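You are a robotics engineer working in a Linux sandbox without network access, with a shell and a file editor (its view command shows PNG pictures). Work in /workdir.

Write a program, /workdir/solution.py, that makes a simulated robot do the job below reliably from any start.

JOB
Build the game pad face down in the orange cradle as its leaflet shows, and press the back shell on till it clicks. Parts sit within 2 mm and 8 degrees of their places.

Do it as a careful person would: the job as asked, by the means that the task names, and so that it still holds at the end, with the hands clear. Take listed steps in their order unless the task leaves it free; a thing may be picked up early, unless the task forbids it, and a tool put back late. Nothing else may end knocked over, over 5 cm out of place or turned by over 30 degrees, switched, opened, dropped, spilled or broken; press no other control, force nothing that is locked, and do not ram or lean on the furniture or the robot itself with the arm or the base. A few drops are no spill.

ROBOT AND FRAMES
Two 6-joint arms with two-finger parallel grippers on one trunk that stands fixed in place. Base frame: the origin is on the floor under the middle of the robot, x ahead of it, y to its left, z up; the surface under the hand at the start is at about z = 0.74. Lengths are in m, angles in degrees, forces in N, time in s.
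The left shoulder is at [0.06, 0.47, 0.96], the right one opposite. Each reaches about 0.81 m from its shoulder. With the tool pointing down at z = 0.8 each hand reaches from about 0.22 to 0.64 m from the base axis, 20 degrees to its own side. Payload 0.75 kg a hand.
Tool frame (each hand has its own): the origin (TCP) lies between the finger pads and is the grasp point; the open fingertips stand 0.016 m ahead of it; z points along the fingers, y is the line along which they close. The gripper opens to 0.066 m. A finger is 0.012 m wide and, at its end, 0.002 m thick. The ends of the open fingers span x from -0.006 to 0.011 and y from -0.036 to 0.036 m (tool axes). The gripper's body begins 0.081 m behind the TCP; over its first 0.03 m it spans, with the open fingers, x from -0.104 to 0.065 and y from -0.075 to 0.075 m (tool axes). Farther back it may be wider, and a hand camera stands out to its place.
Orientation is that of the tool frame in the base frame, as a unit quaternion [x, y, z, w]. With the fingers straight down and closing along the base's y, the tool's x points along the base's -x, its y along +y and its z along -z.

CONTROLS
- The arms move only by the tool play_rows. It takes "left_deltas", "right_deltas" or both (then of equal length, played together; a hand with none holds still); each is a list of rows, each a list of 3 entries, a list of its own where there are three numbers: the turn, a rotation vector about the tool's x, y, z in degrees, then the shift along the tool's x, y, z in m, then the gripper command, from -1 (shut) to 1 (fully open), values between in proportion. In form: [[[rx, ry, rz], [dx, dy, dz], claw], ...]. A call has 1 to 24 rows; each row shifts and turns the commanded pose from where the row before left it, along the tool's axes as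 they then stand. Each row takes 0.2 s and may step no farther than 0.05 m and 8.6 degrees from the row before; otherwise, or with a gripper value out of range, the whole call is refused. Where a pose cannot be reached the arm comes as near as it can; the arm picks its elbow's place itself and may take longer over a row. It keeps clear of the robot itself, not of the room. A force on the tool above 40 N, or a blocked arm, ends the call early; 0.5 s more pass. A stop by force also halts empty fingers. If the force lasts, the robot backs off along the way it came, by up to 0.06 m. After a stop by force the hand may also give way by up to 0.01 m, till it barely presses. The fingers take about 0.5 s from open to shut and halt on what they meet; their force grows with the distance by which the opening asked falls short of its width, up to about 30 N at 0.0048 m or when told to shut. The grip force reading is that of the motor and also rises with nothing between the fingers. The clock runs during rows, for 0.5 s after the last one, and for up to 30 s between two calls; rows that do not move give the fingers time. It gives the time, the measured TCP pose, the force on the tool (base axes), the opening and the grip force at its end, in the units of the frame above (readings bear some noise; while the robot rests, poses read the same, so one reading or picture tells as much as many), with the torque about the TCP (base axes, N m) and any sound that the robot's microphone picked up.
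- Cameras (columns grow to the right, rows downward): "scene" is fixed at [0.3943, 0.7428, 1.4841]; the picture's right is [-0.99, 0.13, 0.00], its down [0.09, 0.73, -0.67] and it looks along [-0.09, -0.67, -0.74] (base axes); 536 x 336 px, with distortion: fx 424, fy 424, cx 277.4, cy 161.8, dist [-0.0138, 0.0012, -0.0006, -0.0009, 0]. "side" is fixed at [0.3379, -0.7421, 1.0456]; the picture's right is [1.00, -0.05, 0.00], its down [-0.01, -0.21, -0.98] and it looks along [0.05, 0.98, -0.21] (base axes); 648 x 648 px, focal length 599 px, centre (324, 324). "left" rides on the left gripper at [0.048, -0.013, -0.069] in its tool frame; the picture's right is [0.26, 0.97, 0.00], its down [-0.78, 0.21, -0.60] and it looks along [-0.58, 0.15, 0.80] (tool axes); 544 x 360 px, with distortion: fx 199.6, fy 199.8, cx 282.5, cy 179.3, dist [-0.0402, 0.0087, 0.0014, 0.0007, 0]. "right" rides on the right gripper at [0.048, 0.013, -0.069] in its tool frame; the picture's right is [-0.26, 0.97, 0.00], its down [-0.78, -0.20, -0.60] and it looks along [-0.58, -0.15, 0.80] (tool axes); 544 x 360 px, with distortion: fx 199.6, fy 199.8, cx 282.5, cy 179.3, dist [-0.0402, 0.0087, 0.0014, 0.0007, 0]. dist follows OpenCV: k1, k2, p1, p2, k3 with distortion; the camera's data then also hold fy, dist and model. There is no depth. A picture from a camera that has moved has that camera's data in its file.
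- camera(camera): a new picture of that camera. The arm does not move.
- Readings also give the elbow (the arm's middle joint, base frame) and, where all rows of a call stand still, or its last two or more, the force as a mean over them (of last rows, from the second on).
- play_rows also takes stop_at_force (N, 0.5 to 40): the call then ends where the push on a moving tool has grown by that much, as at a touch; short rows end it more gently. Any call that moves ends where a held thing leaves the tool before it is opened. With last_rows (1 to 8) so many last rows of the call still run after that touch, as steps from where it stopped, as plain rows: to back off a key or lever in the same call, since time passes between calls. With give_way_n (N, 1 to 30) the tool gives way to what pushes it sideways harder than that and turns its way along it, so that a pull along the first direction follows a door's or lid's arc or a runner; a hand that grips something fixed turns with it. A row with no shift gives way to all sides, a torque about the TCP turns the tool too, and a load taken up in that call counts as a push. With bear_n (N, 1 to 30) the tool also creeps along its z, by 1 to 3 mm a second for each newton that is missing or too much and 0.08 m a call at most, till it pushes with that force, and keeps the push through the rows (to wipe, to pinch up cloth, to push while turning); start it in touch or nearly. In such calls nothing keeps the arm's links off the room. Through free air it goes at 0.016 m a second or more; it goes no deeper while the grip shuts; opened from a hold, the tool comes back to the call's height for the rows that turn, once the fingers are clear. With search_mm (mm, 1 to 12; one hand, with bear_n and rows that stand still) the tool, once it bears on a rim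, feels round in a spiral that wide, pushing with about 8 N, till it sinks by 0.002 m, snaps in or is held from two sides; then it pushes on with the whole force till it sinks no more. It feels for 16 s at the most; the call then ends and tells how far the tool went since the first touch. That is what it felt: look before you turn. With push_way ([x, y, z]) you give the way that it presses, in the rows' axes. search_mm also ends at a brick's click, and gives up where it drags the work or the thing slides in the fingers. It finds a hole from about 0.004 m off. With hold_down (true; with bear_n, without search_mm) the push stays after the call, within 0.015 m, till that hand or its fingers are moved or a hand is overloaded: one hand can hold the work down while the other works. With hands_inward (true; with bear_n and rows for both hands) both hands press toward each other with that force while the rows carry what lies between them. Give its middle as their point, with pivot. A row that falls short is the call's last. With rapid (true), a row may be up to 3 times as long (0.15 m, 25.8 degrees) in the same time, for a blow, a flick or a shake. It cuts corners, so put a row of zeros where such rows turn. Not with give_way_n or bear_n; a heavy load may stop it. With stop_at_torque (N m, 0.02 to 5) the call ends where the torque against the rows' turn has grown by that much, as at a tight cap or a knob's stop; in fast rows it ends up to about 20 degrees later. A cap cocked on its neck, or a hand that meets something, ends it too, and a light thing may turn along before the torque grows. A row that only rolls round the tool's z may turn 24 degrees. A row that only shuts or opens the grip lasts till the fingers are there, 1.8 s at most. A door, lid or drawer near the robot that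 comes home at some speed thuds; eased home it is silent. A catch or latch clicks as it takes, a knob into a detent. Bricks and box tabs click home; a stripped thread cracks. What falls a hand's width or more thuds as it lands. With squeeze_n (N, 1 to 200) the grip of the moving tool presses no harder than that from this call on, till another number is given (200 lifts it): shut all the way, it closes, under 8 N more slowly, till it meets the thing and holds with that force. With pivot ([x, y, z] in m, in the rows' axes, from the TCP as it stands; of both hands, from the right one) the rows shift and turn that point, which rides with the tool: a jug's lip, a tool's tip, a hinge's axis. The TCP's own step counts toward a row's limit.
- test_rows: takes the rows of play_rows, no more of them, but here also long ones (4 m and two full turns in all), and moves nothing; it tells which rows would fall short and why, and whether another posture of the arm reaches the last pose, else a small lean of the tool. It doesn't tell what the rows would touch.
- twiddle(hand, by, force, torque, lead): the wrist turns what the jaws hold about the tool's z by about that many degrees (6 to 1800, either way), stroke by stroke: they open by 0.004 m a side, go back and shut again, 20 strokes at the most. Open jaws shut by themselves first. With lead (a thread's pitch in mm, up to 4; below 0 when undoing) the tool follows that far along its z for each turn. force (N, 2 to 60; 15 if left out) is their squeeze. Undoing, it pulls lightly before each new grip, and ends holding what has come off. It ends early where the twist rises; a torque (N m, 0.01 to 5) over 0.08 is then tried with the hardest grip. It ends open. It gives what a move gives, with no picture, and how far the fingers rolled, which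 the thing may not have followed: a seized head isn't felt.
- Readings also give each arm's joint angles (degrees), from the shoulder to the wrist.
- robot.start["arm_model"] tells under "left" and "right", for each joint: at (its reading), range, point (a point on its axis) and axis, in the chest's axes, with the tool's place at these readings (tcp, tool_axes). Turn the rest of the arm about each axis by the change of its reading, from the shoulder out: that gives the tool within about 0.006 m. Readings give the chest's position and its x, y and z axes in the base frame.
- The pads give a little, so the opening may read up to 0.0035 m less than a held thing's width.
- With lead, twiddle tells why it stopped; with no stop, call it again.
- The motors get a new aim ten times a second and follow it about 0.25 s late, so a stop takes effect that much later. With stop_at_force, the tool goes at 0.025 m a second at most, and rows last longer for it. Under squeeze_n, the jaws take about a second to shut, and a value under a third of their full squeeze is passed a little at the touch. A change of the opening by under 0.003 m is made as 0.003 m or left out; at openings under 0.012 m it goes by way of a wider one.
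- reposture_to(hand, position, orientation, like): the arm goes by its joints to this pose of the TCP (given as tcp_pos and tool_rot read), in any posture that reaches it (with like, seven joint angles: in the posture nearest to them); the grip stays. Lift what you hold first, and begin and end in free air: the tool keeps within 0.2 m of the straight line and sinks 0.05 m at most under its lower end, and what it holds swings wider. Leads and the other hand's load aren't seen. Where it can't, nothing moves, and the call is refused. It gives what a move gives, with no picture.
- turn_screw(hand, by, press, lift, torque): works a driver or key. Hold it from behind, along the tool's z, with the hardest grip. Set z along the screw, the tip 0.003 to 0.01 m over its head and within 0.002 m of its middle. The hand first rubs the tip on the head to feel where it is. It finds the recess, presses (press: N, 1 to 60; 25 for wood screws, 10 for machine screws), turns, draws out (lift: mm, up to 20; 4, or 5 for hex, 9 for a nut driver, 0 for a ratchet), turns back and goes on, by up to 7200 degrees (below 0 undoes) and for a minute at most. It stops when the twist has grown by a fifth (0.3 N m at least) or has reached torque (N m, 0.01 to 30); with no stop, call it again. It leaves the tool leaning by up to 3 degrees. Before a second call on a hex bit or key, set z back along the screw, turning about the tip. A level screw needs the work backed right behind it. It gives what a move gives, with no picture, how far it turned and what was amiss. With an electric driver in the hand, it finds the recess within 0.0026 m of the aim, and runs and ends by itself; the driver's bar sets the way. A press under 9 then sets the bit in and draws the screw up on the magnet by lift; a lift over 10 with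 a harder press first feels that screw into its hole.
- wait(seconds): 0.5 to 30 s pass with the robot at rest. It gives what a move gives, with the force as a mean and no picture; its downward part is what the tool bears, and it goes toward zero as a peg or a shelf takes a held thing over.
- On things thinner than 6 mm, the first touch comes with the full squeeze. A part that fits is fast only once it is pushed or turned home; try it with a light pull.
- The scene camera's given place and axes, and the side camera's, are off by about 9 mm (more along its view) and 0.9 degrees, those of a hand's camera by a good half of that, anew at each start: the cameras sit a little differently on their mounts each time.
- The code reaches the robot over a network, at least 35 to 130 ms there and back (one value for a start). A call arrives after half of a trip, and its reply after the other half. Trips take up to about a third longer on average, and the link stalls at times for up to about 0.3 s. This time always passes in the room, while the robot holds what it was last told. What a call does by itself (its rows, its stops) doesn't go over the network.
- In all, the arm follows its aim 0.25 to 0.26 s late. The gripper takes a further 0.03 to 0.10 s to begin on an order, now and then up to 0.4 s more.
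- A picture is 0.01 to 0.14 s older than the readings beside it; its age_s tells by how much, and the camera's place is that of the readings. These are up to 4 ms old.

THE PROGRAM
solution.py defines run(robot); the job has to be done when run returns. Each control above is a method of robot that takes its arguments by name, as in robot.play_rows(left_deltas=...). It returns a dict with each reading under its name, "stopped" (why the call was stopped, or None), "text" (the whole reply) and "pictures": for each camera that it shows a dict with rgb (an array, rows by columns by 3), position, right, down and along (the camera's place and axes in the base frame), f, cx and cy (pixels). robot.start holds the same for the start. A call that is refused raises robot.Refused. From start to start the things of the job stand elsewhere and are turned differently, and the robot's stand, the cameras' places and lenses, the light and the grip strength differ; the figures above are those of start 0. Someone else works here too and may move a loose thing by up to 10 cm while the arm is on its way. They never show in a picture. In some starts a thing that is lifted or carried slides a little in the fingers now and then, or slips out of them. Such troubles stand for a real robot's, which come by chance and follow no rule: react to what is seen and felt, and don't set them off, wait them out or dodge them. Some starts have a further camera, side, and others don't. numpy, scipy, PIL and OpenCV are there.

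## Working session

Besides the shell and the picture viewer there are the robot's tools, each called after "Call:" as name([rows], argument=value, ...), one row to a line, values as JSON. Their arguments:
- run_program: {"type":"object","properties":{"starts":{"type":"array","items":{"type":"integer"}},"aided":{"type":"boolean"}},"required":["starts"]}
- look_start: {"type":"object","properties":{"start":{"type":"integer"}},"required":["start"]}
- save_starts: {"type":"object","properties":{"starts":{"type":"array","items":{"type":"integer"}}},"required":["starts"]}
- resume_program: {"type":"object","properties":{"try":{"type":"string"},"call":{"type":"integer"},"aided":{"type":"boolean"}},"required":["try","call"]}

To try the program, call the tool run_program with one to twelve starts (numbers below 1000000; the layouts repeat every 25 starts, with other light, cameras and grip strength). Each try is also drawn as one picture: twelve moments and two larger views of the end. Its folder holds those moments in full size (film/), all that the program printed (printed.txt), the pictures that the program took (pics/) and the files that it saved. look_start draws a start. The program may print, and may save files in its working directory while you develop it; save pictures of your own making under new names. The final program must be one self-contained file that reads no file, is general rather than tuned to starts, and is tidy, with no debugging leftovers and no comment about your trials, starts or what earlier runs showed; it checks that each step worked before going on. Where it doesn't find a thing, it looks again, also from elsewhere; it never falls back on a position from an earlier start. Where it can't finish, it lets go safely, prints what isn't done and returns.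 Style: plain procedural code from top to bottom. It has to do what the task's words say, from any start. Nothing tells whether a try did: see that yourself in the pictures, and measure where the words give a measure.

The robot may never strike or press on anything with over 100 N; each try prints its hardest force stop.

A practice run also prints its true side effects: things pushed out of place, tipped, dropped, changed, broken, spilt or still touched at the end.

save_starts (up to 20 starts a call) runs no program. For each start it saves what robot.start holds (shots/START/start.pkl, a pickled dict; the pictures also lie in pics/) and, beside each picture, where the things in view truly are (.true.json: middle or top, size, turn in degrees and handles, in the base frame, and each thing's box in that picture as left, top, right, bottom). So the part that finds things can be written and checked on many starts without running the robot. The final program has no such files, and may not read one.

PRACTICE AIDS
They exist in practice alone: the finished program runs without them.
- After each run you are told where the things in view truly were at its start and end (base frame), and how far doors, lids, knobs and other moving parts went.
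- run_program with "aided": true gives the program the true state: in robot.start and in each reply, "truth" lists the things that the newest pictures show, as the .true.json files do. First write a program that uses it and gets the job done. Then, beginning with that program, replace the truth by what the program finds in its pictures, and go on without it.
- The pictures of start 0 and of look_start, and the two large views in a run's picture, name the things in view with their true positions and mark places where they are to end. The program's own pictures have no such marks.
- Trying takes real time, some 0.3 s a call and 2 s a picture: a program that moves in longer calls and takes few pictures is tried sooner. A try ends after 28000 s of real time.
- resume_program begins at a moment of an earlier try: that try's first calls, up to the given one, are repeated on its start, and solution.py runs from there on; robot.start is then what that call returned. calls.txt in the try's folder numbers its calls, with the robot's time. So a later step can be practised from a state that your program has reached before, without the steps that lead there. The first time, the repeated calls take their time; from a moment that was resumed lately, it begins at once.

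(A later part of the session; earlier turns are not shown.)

View /workdir/runs/016_start4/film.png

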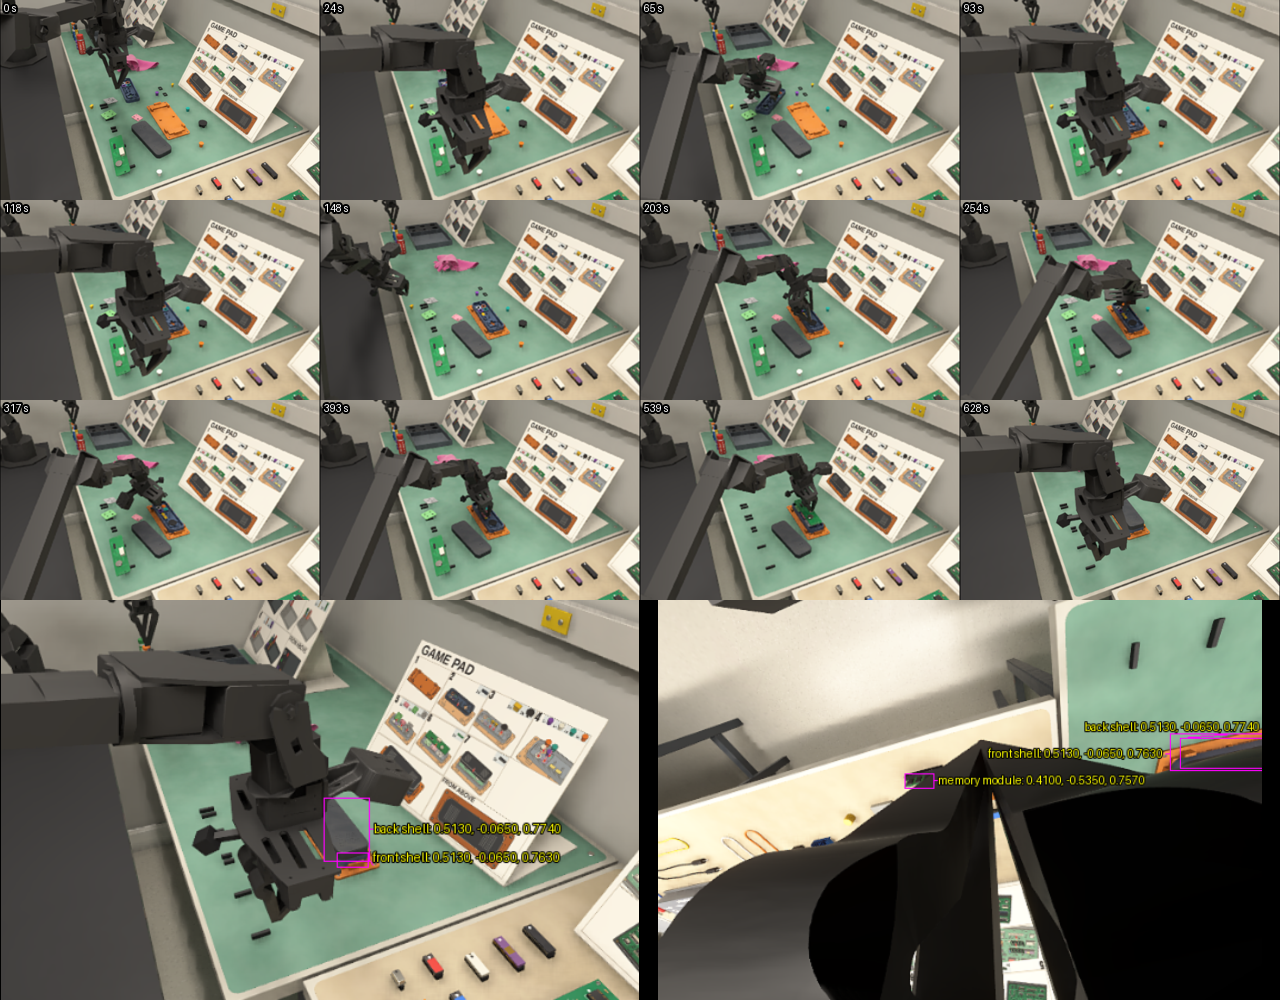

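```bash
cd /workdir && ls && wc -l src/*.py
```

```text
exp
pics
runs
shots
solution.py
src
start0
tools
v
  133 src/a_kin.py
   60 src/b_mesh.py
  139 src/c_models.py
  261 src/d_vision.py
   98 src/e_belief.py
  222 src/f_seeing.py
  219 src/g_moving.py
  105 src/h_plan.py
  335 src/i_job.py
 1572 total
```

```bash
cd /workdir && cat src/i_job.py
```

```text
# ---------------------------------------------------------------- looking round

# Where a hand looks from: x, y toward its own side, z, and how far the tool leans back.
FIRST_ROUND = ((0.33, 0.15, 1.0, 15), (0.40, 0.2, 1.0, 12), (0.46, 0.15, 1.0, 2))
CLOSER_ROUND = ((0.52, 0.3, 0.94, -8), (0.40, 0.32, 0.93, 8), (0.28, 0.3, 0.93, 12), (0.27, 0.08, 0.92, 8),
                (0.35, 0.08, 0.92, 5), (0.42, 0.1, 0.92, 0), (0.5, 0.12, 0.92, -12))


def survey_from(job, arm, x, y, z, lean):
    side = np.sign(SHOULDER[arm.hand][1])
    arm.claw = 1.0
    travel(job, arm, shift(x, y * side, z) @ rot("y", lean) @ rot("z", -15 * side) @ DOWN)
    view = look(job, arm)
    for part in sorted(job.parts, key=lambda part: (part.pose is None, -part.size.prod())):
        if part.pose is None:
            discover(job, view, part)
        elif not part.done:
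            track(job, view, part)
    job.bare |= on_map(view, view.mat, 0)


def search(job, part):
    """Look over the table from more and more places until the part is found."""
    for spots, arm in product((FIRST_ROUND, CLOSER_ROUND), sorted(job.arms, key=lambda arm: arm.parked)):
        for spot in spots:
            if part.pose is None:
                survey_from(job, arm, *spot)
    return part.pose is not None


def spot_under(part):
    pose = where(part)
    return shift(*pose[:2, 3], TABLE_Z) @ rot("z", yaw_of(pose))


def side_view(job, arm, middle, like):
    """A tool pose, turned about like this one, from which the camera sees a point closely and aslant."""
    maps, points = obstacles(job, None), hand_points(WIDEST)
    fingers = apply(arm.eye, points)
    fingers /= np.linalg.norm(fingers, axis=1, keepdims=True)
    choices = []
    for bearing, distance, tip in product(range(0, 360, 20), (0.14, 0.16, 0.18), (0, -15, 15)):
        axes, way = like @ rot("y", tip), (rot("z", bearing) @ rot("y", 42))[:3, 2]
        pose = make_pose((axes @ inverse(arm.eye))[:3, :3], middle + distance * way) @ arm.eye
        ray = apply(arm.eye @ inverse(pose), middle) / distance
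        if abs(ray[0]) < ray[2] and -0.6 < ray[1] / ray[2] < 0.35 and np.max(fingers @ ray) < np.cos(np.radians(14)):
            behind = job.bare[cells(middle - np.outer(np.arange(5, 45) * MM, way))]
            choices.append((strain(arm, shift(0, 0, -0.022) @ pose, points, maps) + 25 * distance + abs(tip) / 50
                            + norm(ray[:2]) - 2 * behind.mean(), pose))
    cost, pose = min(choices, key=lambda choice: choice[0], default=(np.inf, None))
    return pose if cost < np.inf else like


def inspect(job, arm, part):
    """Look closely at a loose part. If it isn't where it was, seek it in the rest of the picture."""
    view, spot = look(job, arm), spot_under(part)
    if not (part.sure and track(job, view, part) or recognise(job, view, part, spot)):
        part.missed.append(spot[:2, 3])
        forget(job, part)
        discover(job, view, part)
    note_stumps(job, view)
    return part.pose is not None


# ---------------------------------------------------------------- picking up

def hover_over(job, part):
    """Bring a hand over a part, with the part in plain view there. Gives the plan for taking it, or None."""
    arm, job.stumps[:] = None, False
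    for _ in range(6):
        plan = make_plan(job, part)
        if plan is None:
            return None
        hover = where(part) @ plan.grasp @ shift(0, 0, -0.04)
        if (plan.arm is arm and part.sure and angle_between(hover, where(arm)) < 12
                and norm(hover[:3, 3] - where(arm)[:3, 3]) < 0.02):
            return plan
        arm = plan.arm
        arm.claw = 1.0
        if not part.sure and part.size[0] < 0.1:
            hover = side_view(job, arm, apply(where(part), part.size * UP / 2), hover)
        if not travel(job, arm, hover) or not inspect(job, arm, part):
            return None
    return None


def close_on(job, plan, part):
    """Shut the fingers on a part. False, with the fingers open again, if they don't hold it."""
    arm = plan.arm
    set_jaws(job, arm, 0, part.squeeze)
    note("closed", arm.opening * 1e3, "of", plan.width * 1e3, "force", job.reply[arm.hand + "_gripper_force"], job.reply[arm.hand + "_contact_force"])  #dev
    if not -0.0045 < arm.opening - plan.width < 0.002:
        set_jaws(job, arm, plan.width + TAKING_GAPE)
        return False
    planned = inverse(plan.grasp)
    slip = to_twist(shift(*-FINGERTIP) @ relative(job, arm, part)[0] @ plan.grasp @ shift(*FINGERTIP))
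    held = shift(*FINGERTIP) @ from_twist(slip * (1, 1, 0, 1, 0, 1)) @ shift(*-FINGERTIP) @ planned
    suppose(job, part, held, grip_doubt(held, (2, 2, 1.5), (0.7, 0.2, 0.6)), arm)
    return True


def grip_doubt(held, degrees, millimetres):
    """Covariance of a held part's pose, from how it may turn and slide between the fingertips."""
    change = adjoint(inverse(held) @ shift(*FINGERTIP - (0, 0, 0.002)))
    return change @ variance(degrees, millimetres) @ change.T


def pick_up(job, part):
    """Take hold of a part. Gives the plan by which it is held, or None."""
    plan = hover_over(job, part)
    if plan is None:
        return None
    arm = plan.arm
    arm.claw = claw_for(plan.width + TAKING_GAPE)
    back = shift(0, 0, (max(part.size[2], STUMP_HEIGHT) + 0.004 - tip_height(plan.grasp)) / plan.grasp[2, 2])
    nudge(job, arm, where(part) @ plan.grasp @ back)
    if track(job, look(job, arm), part):
        goal = where(part) @ plan.grasp
        sunk = TABLE_Z + 0.003 - tip_height(goal)
        gauge = make_gauge(shift(*FINGERTIP), (0.8, 1.5, 1.5), (1.0, 0.8, 1.0) if part.kind == "key" else 1.3)
        if settle(job, arm, shift(0, 0, max(sunk, 0)) @ goal, gauge, 5):
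            if sunk > 0:
                nudge(job, arm, goal, touching=True)
                note("tips over table", (tip_height(where(arm)) - TABLE_Z) * 1e3, "part", height_over(part, shift(0, 0, TABLE_Z)), tilt_of(where(part)))  #dev
            if close_on(job, plan, part):
                return plan
    nudge(job, arm, where(part) @ plan.grasp @ shift(0, 0, -0.03))
    part.sure = False
    return None


# ---------------------------------------------------------------- putting down

def watch_load(job, arm, part):
    """Look at the assembly and at how the held part sits in the fingers. False if it is no longer between them."""
    if arm.opening < 0.004:
        return False
    view = look(job, arm)
    for landmark in (job.cradle, job.shell):
        if landmark is job.cradle or landmark.done:
            track(job, view, landmark)
    loosen(job, part, grip_doubt(part.pose, (0.5, 1, 0.5), (0.15, 0.05, 0.15)))
    if not track(job, view, part):
        slip = grip_doubt(part.pose, (2, 6, 2), (3, 0.2, 3))
        loosen(job, part, slip)
        if not track(job, view, part, 0.75):
            loosen(job, part, -slip)
    return True


def tool_for(part, pose, height=0.0):
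    """The tool pose that holds a part so many millimetres over a pose."""
    return shift(0, 0, height * MM) @ pose @ inverse(part.pose)


def easiest_turn(job, arm, part, pose):
    """Of the turns of a held part that look alike at this pose, the one that strains the arm least."""
    maps, points = obstacles(job, part), hand_points(min(arm.opening + LEAVING_GAPE, WIDEST))
    costs = [(strain(arm, tool_for(part, pose @ turn), points, maps)
              + 0.002 * norm(joints_for(arm.hand, tool_for(part, pose @ turn)) - arm.q), turn)
             for turn in alike_turns(part)]
    cost, turn = min(costs, key=lambda entry: entry[0])
    return turn if cost < np.inf else None


def load_gauge(part, play, height):
    """Gauge for a held part: within play (mm) sideways at its ends, within height (mm), and about level."""
    half = part.size / 2 / MM
    tilts = np.minimum(np.degrees(1.2 / half[1::-1]), 2.5)
    return make_gauge(part.pose, np.r_[tilts, min(np.degrees(1.4 * play / half[0]), 4)], (play, play, height))


def feed_in(job, arm, part, seat):
    """Line a held part up over its guides and lower it lightly, again and again until it enters them."""
    base = base_of(job, part)
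    for attempt in range(14):
        nudge(job, arm, tool_for(part, where(base) @ seat, part.gate + 6))
        if attempt % 2 == 0 and not watch_load(job, arm, part):
            return False
        wander = max(attempt - 3, 0) ** 0.5 * 0.4 * MM * rot("z", 137 * attempt)[:3, 0]
        aim = shift(*wander) @ where(base) @ seat
        settle(job, arm, tool_for(part, aim, part.gate + 2.5), load_gauge(part, 1.3 * part.play, 2), 3)
        note("at gate", to_twist(inverse(where(base) @ seat) @ where(part)) * _U, truth_of(part))  #dev
        nudge(job, arm, tool_for(part, aim, part.gate - 3.5), touching=True)
        if -2.5 < height_over(part, aim) - part.gate < -1:
            nudge(job, arm, tool_for(part, aim, part.gate - 5), touching=True)
        note("   peck", to_twist(inverse(where(base) @ seat) @ where(part)) * _U, job.reply[arm.hand + "_contact_force"])  #dev
        loosen(job, job.shell, variance((0, 0, 0.1), (0.2, 0.2, 0)))
        if height_over(part, aim) < part.gate - min(2.5, 0.6 * part.gate):
            return True
    return False


def height_over(part, pose):
    return float(where(part)[2, 3] - pose[2, 3]) / MM


def let_go(job, arm, part, parent):
    """Open the fingers a little and draw the hand back."""
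    attach(job, part, parent)
    set_jaws(job, arm, arm.opening + LEAVING_GAPE + MM)
    nudge(job, arm, shift(0, 0, 0.015) @ where(arm) @ shift(0, 0, -0.015))
    set_jaws(job, arm, WIDEST)


def put_down(job, arm, part, spot):
    """Set a held part down on the mat."""
    turn = easiest_turn(job, arm, part, spot)
    spot = spot if turn is None else spot @ turn
    travel(job, arm, tool_for(part, spot, 12))
    watch_load(job, arm, part)
    nudge(job, arm, tool_for(part, spot, -1), touching=True)
    note("put down at", height_over(part, spot))  #dev
    let_go(job, arm, part, None)
    part.sure = False


def put_in(job, arm, part):
    """Lower a held part into its seat and let go of it there."""
    base = base_of(job, part)
    turn = easiest_turn(job, arm, part, shift(0, 0, part.let_go * MM) @ where(base) @ part.seat)
    seat = part.seat @ turn
    if part.size[0] > 0.1:
        aside = where(base)[:3, 1] * -0.045
        travel(job, arm, shift(*aside) @ tool_for(part, where(base) @ seat, part.gate + 30))
        watch_load(job, arm, part)
        nudge(job, arm, tool_for(part, where(base) @ seat, part.gate + 20))
    else:
        travel(job, arm, tool_for(part, where(base) @ seat, part.gate + 22))
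        watch_load(job, arm, part)
    if feed_in(job, arm, part, seat):
        nudge(job, arm, tool_for(part, where(base) @ seat, part.let_go - 1.5), touching=True)
        note("at seat", to_twist(inverse(where(base) @ seat) @ where(part)) * _U, job.reply[arm.hand + "_contact_force"])  #dev
    let_go(job, arm, part, base)
    suppose(job, part, seat, variance((1, 1, 1), (0.4, 0.4, 1.5)), base)
    view = look(job, arm)
    track(job, view, base)
    part.done = track(job, view, part)
    note("RESULT", part.name, part.done, to_twist(inverse(seat) @ part.pose) * _U, truth_of(part))  #dev
    if part is job.shell:
        read_rings(job, arm)
    if part.kind == "lid":
        press_home(job, arm, part)


def press_home(job, arm, lid):
    """Press on the back shell with the shut fingers until it clicks."""
    hand = where(arm)
    for end in (-1, 1):  #dev
        travel(job, arm, side_view(job, arm, apply(where(lid), (0.06 * end, 0, 0)), hand))  #dev
        view = look(job, arm)  #dev
        track(job, view, job.cradle), track(job, view, job.shell), track(job, view, lid)  #dev
        note("LID", to_twist(inverse(lid.seat) @ lid.pose) * _U)  #dev
    arm.claw = -1.0
    for x in (0, -0.05, 0.05):
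        touch = make_pose(hand[:3, :3], apply(where(lid), (x, 0, lid.size[2]))) @ shift(*-FINGERTIP)
        travel(job, arm, shift(0, 0, 0.02) @ touch)
        nudge(job, arm, touch, touching=True)
        for force in (8, 15, 22, 30):
            play(job, arm, [arm.command] * 8, bear_n=force, push_way=(-touch[2, :3]).tolist())
            note("PRESS", x, force, job.reply[arm.hand + "_contact_force"], (where(arm) - touch)[:3, 3] * 1e3, truth_of(lid))  #dev
        arm.in_step = False


def read_rings(job, arm):
    """Give each button the hole whose ring has its colour."""
    travel(job, arm, side_view(job, arm, apply(where(job.shell), (-0.045, 0, 0.009)), where(arm)))
    view = look(job, arm)
    track(job, view, job.shell)
    misfit = []
    for hole in BUTTON_HOLES:
        pixels = project(view, apply(world_in(view) @ where(job.shell), at_height(circle(14.8, *hole), 9.1) * MM))
        colour = np.median(cv2.remap(view.image, np.float32([pixels]), None, cv2.INTER_LINEAR)[0], axis=0)
        misfit.append({paint: norm(tone(colour) - tone(PAINT[paint])) ** 2 for paint in BUTTON_COLOURS})
    order = min(permutations(BUTTON_COLOURS), key=lambda order: sum(ring[paint] for ring, paint in zip(misfit, order)))
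    note("RINGS", order, np.array([list(ring.values()) for ring in misfit]).round(2).tolist())  #dev
    job.shell.mesh = make_mesh(front_shell_faces(order))
    for part in job.parts:
        if part.name.endswith("button"):
            part.seat[:2, 3] = np.array(BUTTON_HOLES[order.index(part.paint)]) * MM


# ---------------------------------------------------------------- the job

def begin(robot):
    """Set up the two arms, the parts and the filter."""
    arms, parts = [], make_parts()
    for index, hand in enumerate(HANDS):
        reading = read_pose(robot.start, hand)
        arms.append(SimpleNamespace(
            kind="arm", hand=hand, slot=len(ARM_DOUBT) * index + np.arange(len(ARM_DOUBT)),
            errors=np.zeros(len(ARM_DOUBT)), q=joints_for(hand, reading), command=reading, in_step=False,
            parked=False, opening=robot.start[hand + "_gripper_width"], claw=1.0, eye_quality=-1.0,
            lead=LEAD.copy(), lead_doubt=np.diag(LEAD_DOUBT.ravel() ** 2), learnt_at=np.zeros(6)))
        calibrate_camera(arms[-1], robot.start["pictures"][hand])
    for index, part in enumerate(parts):
        part.slot = 2 * len(ARM_DOUBT) + 6 * index + np.arange(6)
    return SimpleNamespace(robot=robot, reply=robot.start, arms=arms, parts=parts, cradle=parts[0],
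                           shell=parts[1], bare=np.zeros(MAP_SIZE, bool), stumps=np.zeros(MAP_SIZE, bool),
                           doubt=np.diag(np.r_[ARM_DOUBT, ARM_DOUBT, np.zeros(6 * len(parts))] ** 2))


def install(job, part):
    """Bring one part to its seat, trying again after whatever goes wrong."""
    for _ in range(5):
        if not search(job, part):
            return False
        plan = pick_up(job, part)
        if plan and plan.spot is not None:
            put_down(job, plan.arm, part, plan.spot)
        elif plan:
            put_in(job, plan.arm, part)
            return part.done or true_done(part)
    return False


def run(robot):
    job = resumed(robot)  #dev
    if job is None:  #dev
        job = begin(robot)
        DEV.job = job  #dev
        for arm, spot in product(job.arms[::-1], FIRST_ROUND):
            survey_from(job, arm, *spot)
        search(job, job.cradle)
        if yaw_of(job.cradle.pose) > 0:
            job.shell.seat = job.shell.seat @ rot("z", 180)
    for part in job.parts[1:]:
        if part.done: continue  #dev
        checkpoint(job, part)  #dev
        if not install(job, part):
            print("Not done:", part.name)
            break
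    for arm in job.arms:
        travel(job, arm, PARK[arm.hand])
```

```bash
cd /workdir && cat src/a_kin.py src/b_mesh.py src/c_models.py
```

```text
from itertools import permutations, product
from types import SimpleNamespace

import cv2
import numpy as np
from scipy.spatial.transform import Rotation

MM = 0.001
TABLE_Z = 0.74
HANDS = ("left", "right")


# ---------------------------------------------------------------- poses

def rot(axis, degrees):
    c, s = np.cos(np.radians(degrees)), np.sin(np.radians(degrees))
    i, j = {"x": (1, 2), "y": (2, 0), "z": (0, 1)}[axis]
    pose = np.eye(4)
    pose[i, i], pose[i, j], pose[j, i], pose[j, j] = c, -s, s, c
    return pose


def shift(x, y, z):
    pose = np.eye(4)
    pose[:3, 3] = x, y, z
    return pose


def make_pose(axes, origin):
    pose = np.eye(4)
    pose[:3, :3], pose[:3, 3] = axes, origin
    return pose


def inverse(pose):
    return make_pose(pose[:3, :3].T, -pose[:3, :3].T @ pose[:3, 3])


def apply(pose, points):
    return np.asarray(points) @ pose[:3, :3].T + pose[:3, 3]


def from_twist(twist):
    """Pose of a rotation vector (radians) followed by a translation."""
    return make_pose(cv2.Rodrigues(np.array(twist[:3], float))[0], twist[3:])


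def to_twist(pose):
    return np.r_[Rotation.from_matrix(pose[:3, :3]).as_rotvec(), pose[:3, 3]]


def adjoint(pose):
    """Matrix that takes a small twist from the pose's own frame to the frame it is given in."""
    matrix = np.kron(np.eye(2), pose[:3, :3])
    matrix[3:, :3] = np.cross(pose[:3, 3], pose[:3, :3].T).T
    return matrix


def twist_scale(degrees, millimetres):
    return np.r_[np.radians(np.ones(3) * degrees), np.ones(3) * millimetres * MM]


def variance(degrees, millimetres):
    return np.diag(twist_scale(degrees, millimetres) ** 2)


def norm(vector):
    return float(np.linalg.norm(vector))


def wrap(degrees, period=360.0):
    return (degrees + period / 2) % period - period / 2


def yaw_of(pose):
    return float(np.degrees(np.arctan2(pose[1, 0], pose[0, 0])))


def tilt_of(pose):
    return float(np.degrees(np.arccos(np.clip(pose[2, 2], -1, 1))))


def angle_between(a, b):
    return float(np.degrees(np.arccos(np.clip((np.sum(a[:3, :3] * b[:3, :3]) - 1) / 2, -1, 1))))


# ---------------------------------------------------------------- arm kinematics

SHOULDER = {"left": np.array([0.06, 0.47, 0.96]), "right": np.array([0.06, -0.47, 0.96])}
UPPER_ARM, FOREARM, HAND_LENGTH, UPPER_ARM_BEND = 0.3059, 0.3, 0.2, 11.23
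JOINT_LOW = np.array([-110.0, -60.0, 25.0, -95.0, 16.0, -168.0])
JOINT_HIGH = np.array([110.0, 67.0, 160.0, 95.0, 118.0, 168.0])
DOWN = rot("y", 180)


def forward(hand, q):
    """Tool pose for the six moving joints (degrees, signs as on the right arm)."""
    upper, fore = np.radians(q[1] + UPPER_ARM_BEND), np.radians(q[1] + q[2])
    wrist = shift(UPPER_ARM * np.sin(upper) + FOREARM * np.sin(fore), 0,
                  UPPER_ARM * np.cos(upper) + FOREARM * np.cos(fore))
    return (shift(*SHOULDER[hand]) @ rot("z", q[0]) @ wrist @ rot("y", q[1] + q[2]) @ rot("z", q[3])
            @ rot("y", q[4]) @ rot("z", q[5]) @ shift(0, 0, HAND_LENGTH))


def joints_for(hand, pose):
    """Joint angles (elbow up) that give a tool pose, or that stretch toward it if it is too far away."""
    wrist = pose[:3, 3] - HAND_LENGTH * pose[:3, 2] - SHOULDER[hand]
    cosine = np.clip((wrist @ wrist - UPPER_ARM ** 2 - FOREARM ** 2) / (2 * UPPER_ARM * FOREARM), -1, 0.99)
    bend = np.arccos(cosine)
    upper = (np.arctan2(np.hypot(wrist[0], wrist[1]), wrist[2])
             - np.arctan2(FOREARM * np.sin(bend), UPPER_ARM + FOREARM * cosine))
    waist = np.degrees(np.arctan2(wrist[1], wrist[0]))
    shoulder, elbow = np.degrees(upper) - UPPER_ARM_BEND, np.degrees(bend) + UPPER_ARM_BEND
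    m = (rot("z", waist) @ rot("y", shoulder + elbow))[:3, :3].T @ pose[:3, :3]
    wrist_angles = np.arctan2(m[1, 2], m[0, 2]), np.arccos(np.clip(m[2, 2], -1, 1)), np.arctan2(m[2, 1], -m[2, 0])
    return np.r_[waist, shoulder, elbow, np.degrees(wrist_angles)]


def slopes_of(function, values):
    """How the pose that a function gives twists, in its own frame, with each of the values."""
    back = inverse(function(values))
    return np.array([to_twist(back @ function(values + step)) for step in 1e-4 * np.eye(len(values))]).T / 1e-4


def gravity_loads(q):
    """The weight's torque on each joint, in arbitrary units."""
    def height(angles):
        tool = forward("right", angles)
        return (UPPER_ARM * np.cos(np.radians(angles[1] + UPPER_ARM_BEND))
                + 1.6 * (tool[2, 3] - HAND_LENGTH * tool[2, 2]) + 0.1 * tool[2, 2])

    return (height(q) - np.array([height(q + step) for step in 0.01 * np.eye(6)])) / np.radians(0.01)


# ---------------------------------------------------------------- shapes (mm, in each thing's own frame)

def box(length, width, x=0.0, y=0.0):
    return np.array([(1, -1), (1, 1), (-1, 1), (-1, -1)]) * (length / 2, width / 2) + (x, y)


def circle(diameter, x=0.0, y=0.0, corners=24):
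    angles = np.arange(corners) * 2 * np.pi / corners
    return np.c_[np.cos(angles), np.sin(angles)] * diameter / 2 + (x, y)


def rounded(length, width, radius, x=0.0, y=0.0):
    angles = np.radians(np.add.outer([-90, 0, 90, 180], np.linspace(0, 90, 5))).ravel()
    centres = np.repeat(box(length - 2 * radius, width - 2 * radius, x, y), 5, axis=0)
    return centres + radius * np.c_[np.cos(angles), np.sin(angles)]


def cross(span, arm, x=0.0, y=0.0):
    corners = np.outer(1j ** np.arange(4), [span - arm * 1j, span + arm * 1j, arm + arm * 1j]).ravel() / 2
    return np.c_[corners.real + x, corners.imag + y]


def at_height(outline, z):
    return np.c_[outline, np.full(len(outline), z)]


def walls(lower, upper):
    return [[np.array([lower[i - 1], lower[i], upper[i], upper[i - 1]])] for i in range(len(lower))]


def loft(colour, levels, holes=()):
    """Faces of a solid through (outline, height) levels, with holes right through it."""
    rings = [at_height(outline, z) for outline, z in levels]
    low = [at_height(hole, levels[0][1]) for hole in holes]
    high = [at_height(hole, levels[-1][1]) for hole in holes]
    faces = [[rings[-1]] + high, [rings[0][::-1]] + low]
    for lower, upper in zip(rings, rings[1:]):
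        faces += walls(lower, upper)
    for lower, upper in zip(low, high):
        faces += walls(lower[::-1], upper[::-1])
    return [(colour, loops) for loops in faces]


def slab(colour, outline, bottom, top, holes=()):
    return loft(colour, [(outline, bottom), (outline, top)], holes)


def make_mesh(faces):
    """Arrays (m) of the edges and planes of a list of (colour, loops) faces."""
    loops = [(i, loop * MM) for i, (_, face) in enumerate(faces) for loop in face]
    normal = np.array([np.cross(face[0], np.roll(face[0], -1, axis=0)).sum(axis=0) for _, face in faces])
    return SimpleNamespace(
        start=np.vstack([loop for _, loop in loops]),
        end=np.vstack([np.roll(loop, -1, axis=0) for _, loop in loops]),
        face=np.concatenate([np.full(len(loop), i) for i, loop in loops]),
        normal=normal / np.linalg.norm(normal, axis=1, keepdims=True),
        middle=np.array([face[0].mean(axis=0) * MM for _, face in faces]),
        paint=np.array([list(PAINT).index(colour) for colour, _ in faces]))


# ---------------------------------------------------------------- the game pad, its cradle and the fingers

PAINT = {"mat": (96, 135, 116), "vague": (30, 30, 30), "finger": (30, 32, 30), "navy": (72, 80, 108),
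         "cradle": (205, 125, 62), "steel": (170, 170, 170), "black": (58, 57, 60), "charcoal": (78, 78, 84),
         "yellow": (220, 185, 70), "orange": (225, 125, 55), "teal": (50, 155, 150), "purple": (130, 70, 175),
         "white": (215, 213, 205), "grey": (145, 145, 150), "lime": (120, 190, 118), "pink": (222, 140, 160),
         "green": (55, 140, 85)}
BUTTON_COLOURS = ("orange", "teal", "white", "purple")
BUTTON_HOLES = ((-55, 10), (-35, 10), (-55, -10), (-35, -10))
FINGERTIP = np.array([4.9, 0, 16.46]) * MM


def pin(x, y, boss, boss_top, width, waist, top):
    levels = [(circle(size, x, y, 12), z) for size, z in ((width, boss_top), (width, waist), (0.54 * width, top))]
    return slab("navy", circle(boss, x, y, 16), 3, boss_top) + loft("navy", levels)


def front_shell_faces(ring_colours):
    inside = rounded(159.1, 49.1, 8.4)
    round_holes = [circle(12, x, y) for x, y in BUTTON_HOLES]
    menu_holes = [box(12.45, 6.05, x, -11) for x in (-9.5, 9.5)]
    cross_holes = [cross(26.7, 9.7, 45)]
    faces = (slab("navy", rounded(168, 58.1, 12.9), 0, 14, [inside])
             + slab("navy", rounded(162.2, 52.3, 10), 14, 16.6, [inside])
             + slab("navy", inside, 0, 3, round_holes + menu_holes + cross_holes)
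             + slab("navy", rounded(38, 38, 1.5, -45), 3, 8.9, round_holes)
             + slab("navy", rounded(38, 12, 1.5, 0, -11), 3, 8.9, menu_holes)
             + slab("navy", rounded(32, 32, 1.5, 45), 3, 8.9, cross_holes))
    for colour, (x, y), hole in zip(ring_colours, BUTTON_HOLES, round_holes):
        faces += slab(colour, circle(17.7, x, y), 8.9, 9.1, [hole])
    for x, y in ((45, 19), (45, -19), (-45, 19), (-45, -19), (12, 3), (-12, 3)):
        faces += pin(x, y, 5.6, 11.5, 3.15, 12.3, 16.1)
    return faces + pin(72, 6, 8, 16.1, 4, 21, 23) + pin(-72, 6, 8, 16.1, 4, 21, 23)


def guide(length, width, x, y, outward):
    """A block of the cradle with its inner top edge cut away."""
    foot, (dx, dy) = box(length, width, x, y), 2.5 * np.array(outward)
    top = box(length - abs(dx), width - abs(dy), x + dx / 2, y + dy / 2)
    return loft("cradle", [(foot, 5), (foot, 14.3), (top, 17.4)])


def cradle_faces():
    faces = slab("cradle", rounded(200, 84, 6), 0, 5)
    for end in (-1, 1):
        faces += slab("cradle", box(18, 58, 75 * end), 5, 11) + slab("cradle", box(6, 6.6, 0, 25.6 * end), 5, 11)
        faces += guide(7, 28, 88 * end, 0, (end, 0))
        for side in (-1, 1):
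            faces += slab("steel", circle(5.6, 93.1 * end, 34 * side, 16), 5, 6.2)
            faces += guide(16, 7, 64.1 * end, 33 * side, (0, side))
    return faces


def key_faces(colour, stem, flange, stem_length, height):
    return slab(colour, stem, 0, stem_length) + slab(colour, flange, stem_length, height)


def pad_faces(colour, length, width, holes, domes):
    faces = slab(colour, rounded(length, width, 3), 0, 2, [circle(3.7, x, y, 12) for x, y in holes])
    for x, y in domes:
        faces += loft(colour, [(circle(11.4, x, y, 16), 2), (circle(5.8, x, y, 16), 3.95)])
        faces += slab("black", circle(4.8, x, y, 12), 3.95, 4.1)
    return faces


def board_faces():
    return (slab("green", rounded(153, 43, 5), 0, 1.8, [circle(4.65, x, 6, 16) for x in (-72, 72)])
            + slab("white", box(27.8, 13.8, 0, 11), 1.8, 10.8) + slab("steel", circle(20, 38, -6), 1.8, 6.7)
            + slab("black", box(20, 5.6, -36, -8), 1.8, 5))


def back_shell_faces():
    outline = rounded(168, 58, 12.8)
    return loft("charcoal", [(outline, 0), (outline, 16), (rounded(167.6, 57.6, 12.8), 16.8)])


def finger_levels(opening, side):
    """Cross sections of one finger in the tool's frame, from its root to its tip."""
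    sections = ((-68, -26, 24, 7, 27), (-51, -23, 30, 6, 25), (-40, -19.5, 28, 5.3, 21), (-30, -15.5, 20, 4.4, 18),
                (-20, -13.04, 17.12, 3.49, 14.1), (16.46, 0, 9.87, -0.06, 1.69))
    return [(box(front - rear, thick, (front + rear) / 2, side * (opening / MM / 2 + gap + thick / 2)), z)
            for z, rear, front, gap, thick in sections]


def finger_mesh(opening):
    faces = []
    for side in (1, -1):
        levels = finger_levels(opening, side)
        faces += loft("finger", levels[-2:]) + loft("vague", levels[:-1])
    return make_mesh(faces)


# Lengths in mm. bite: how far the fingertips pass the point gripped; floor: the lowest they may come, over the
# part's foot; gate: the height over its seat at which a part meets its guides; play: how well it is lined up there;
# let_go: the height over its seat at which it is released; squeeze: the grip in N.
KINDS = {
    "cradle": dict(bite=0, floor=0, gate=0, play=0, let_go=0, squeeze=0),
    "shell": dict(bite=4, floor=3, gate=6.4, play=1.0, let_go=0, squeeze=25),
    "key": dict(bite=3.5, floor=5, gate=12.4, play=0.5, let_go=6.5, squeeze=30),
    "pad": dict(bite=2.5, floor=-1.5, gate=4.6, play=0.7, let_go=1, squeeze=10),
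    "board": dict(bite=3, floor=3.5, gate=6.9, play=0.7, let_go=0.5, squeeze=20),
    "lid": dict(bite=4, floor=4, gate=2.6, play=0.5, let_go=0, squeeze=25),
}


def make_part(name, kind, faces, turns, seat, grips):
    """turns: how many turns about z look alike; grips: (x, y, z, turn of the hand, width)."""
    mesh = make_mesh(faces)
    return SimpleNamespace(name=name, kind=kind, mesh=mesh, paint=faces[0][0], size=np.ptp(mesh.start, axis=0),
                           turns=turns, seat=shift(*np.array(seat) * MM), grips=grips, pose=None, parent=None,
                           sure=False, upset=False, done=False, missed=[], **KINDS[kind])


def make_parts():
    """The cradle, then the parts in the order of the leaflet."""
    across = [(x, 0, 9, turn, 58) for turn in (0, 180) for x in (0, -20, 20, -38, 38)]
    pins = (0, 19), (0, -19)
    sides = [(0, y, 1, 90, 38) for y in (0, -6, 6, -10, 10)] + [(x, 0, 1, 0, 46) for x in (0, -8, 8)]
    menu_key = key_faces("yellow", box(11.4, 5.2), box(15, 9.4), 11.4, 13.8)
    return [
        make_part("cradle", "cradle", cradle_faces(), 2, (0, 0, 0), []),
        make_part("front shell", "shell", front_shell_faces(["steel"] * 4), 1, (0, 0, 11), across),
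        *[make_part(name, "key", menu_key, 2, (x, -11, -2.5), [(0, 0, 12.6, 0, 9.4), (0, 0, 12.6, 90, 15)])
          for name, x in (("first menu key", -9.5), ("second menu key", 9.5))],
        make_part("direction key", "key", key_faces("black", cross(25.3, 8.3), circle(30, corners=32), 12.4, 14.6),
                  4, (45, 0, -3.5), [(0, 0, 13.5, turn, 30) for turn in range(0, 90, 15)]),
        *[make_part(colour + " button", "key", key_faces(colour, circle(11), circle(15), 12.4, 14.4),
                    24, (0, 0, -3.3), [(0, 0, 13.4, 0, 15)]) for colour in BUTTON_COLOURS],
        make_part("menu contact pad", "pad", pad_faces("pink", 36, 26, ((12, 8), (-12, 8)), ((9.5, -6), (-9.5, -6))),
                  1, (0, -5, 11.5), [(0, 0, 1, turn, 36 if turn % 180 else 26) for turn in range(0, 360, 90)]),
        make_part("direction contact pad", "pad", pad_faces("grey", 38, 46, pins, circle(2, corners=4) * (10, 9.5)),
                  2, (45, 0, 11.5), sides),
        make_part("button contact pad", "pad", pad_faces("lime", 38, 46, pins, box(20, 20)), 2, (-45, 0, 11.5), sides),
        make_part("circuit board", "board", board_faces(), 1, (0, 0, 16.1),
                  [(0, 11, 7, turn, 27.8 if turn % 180 else 13.8) for turn in range(0, 360, 90)]),
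        make_part("back shell", "lid", back_shell_faces(), 2, (0, 0, 14), across[:5]),
    ]
```

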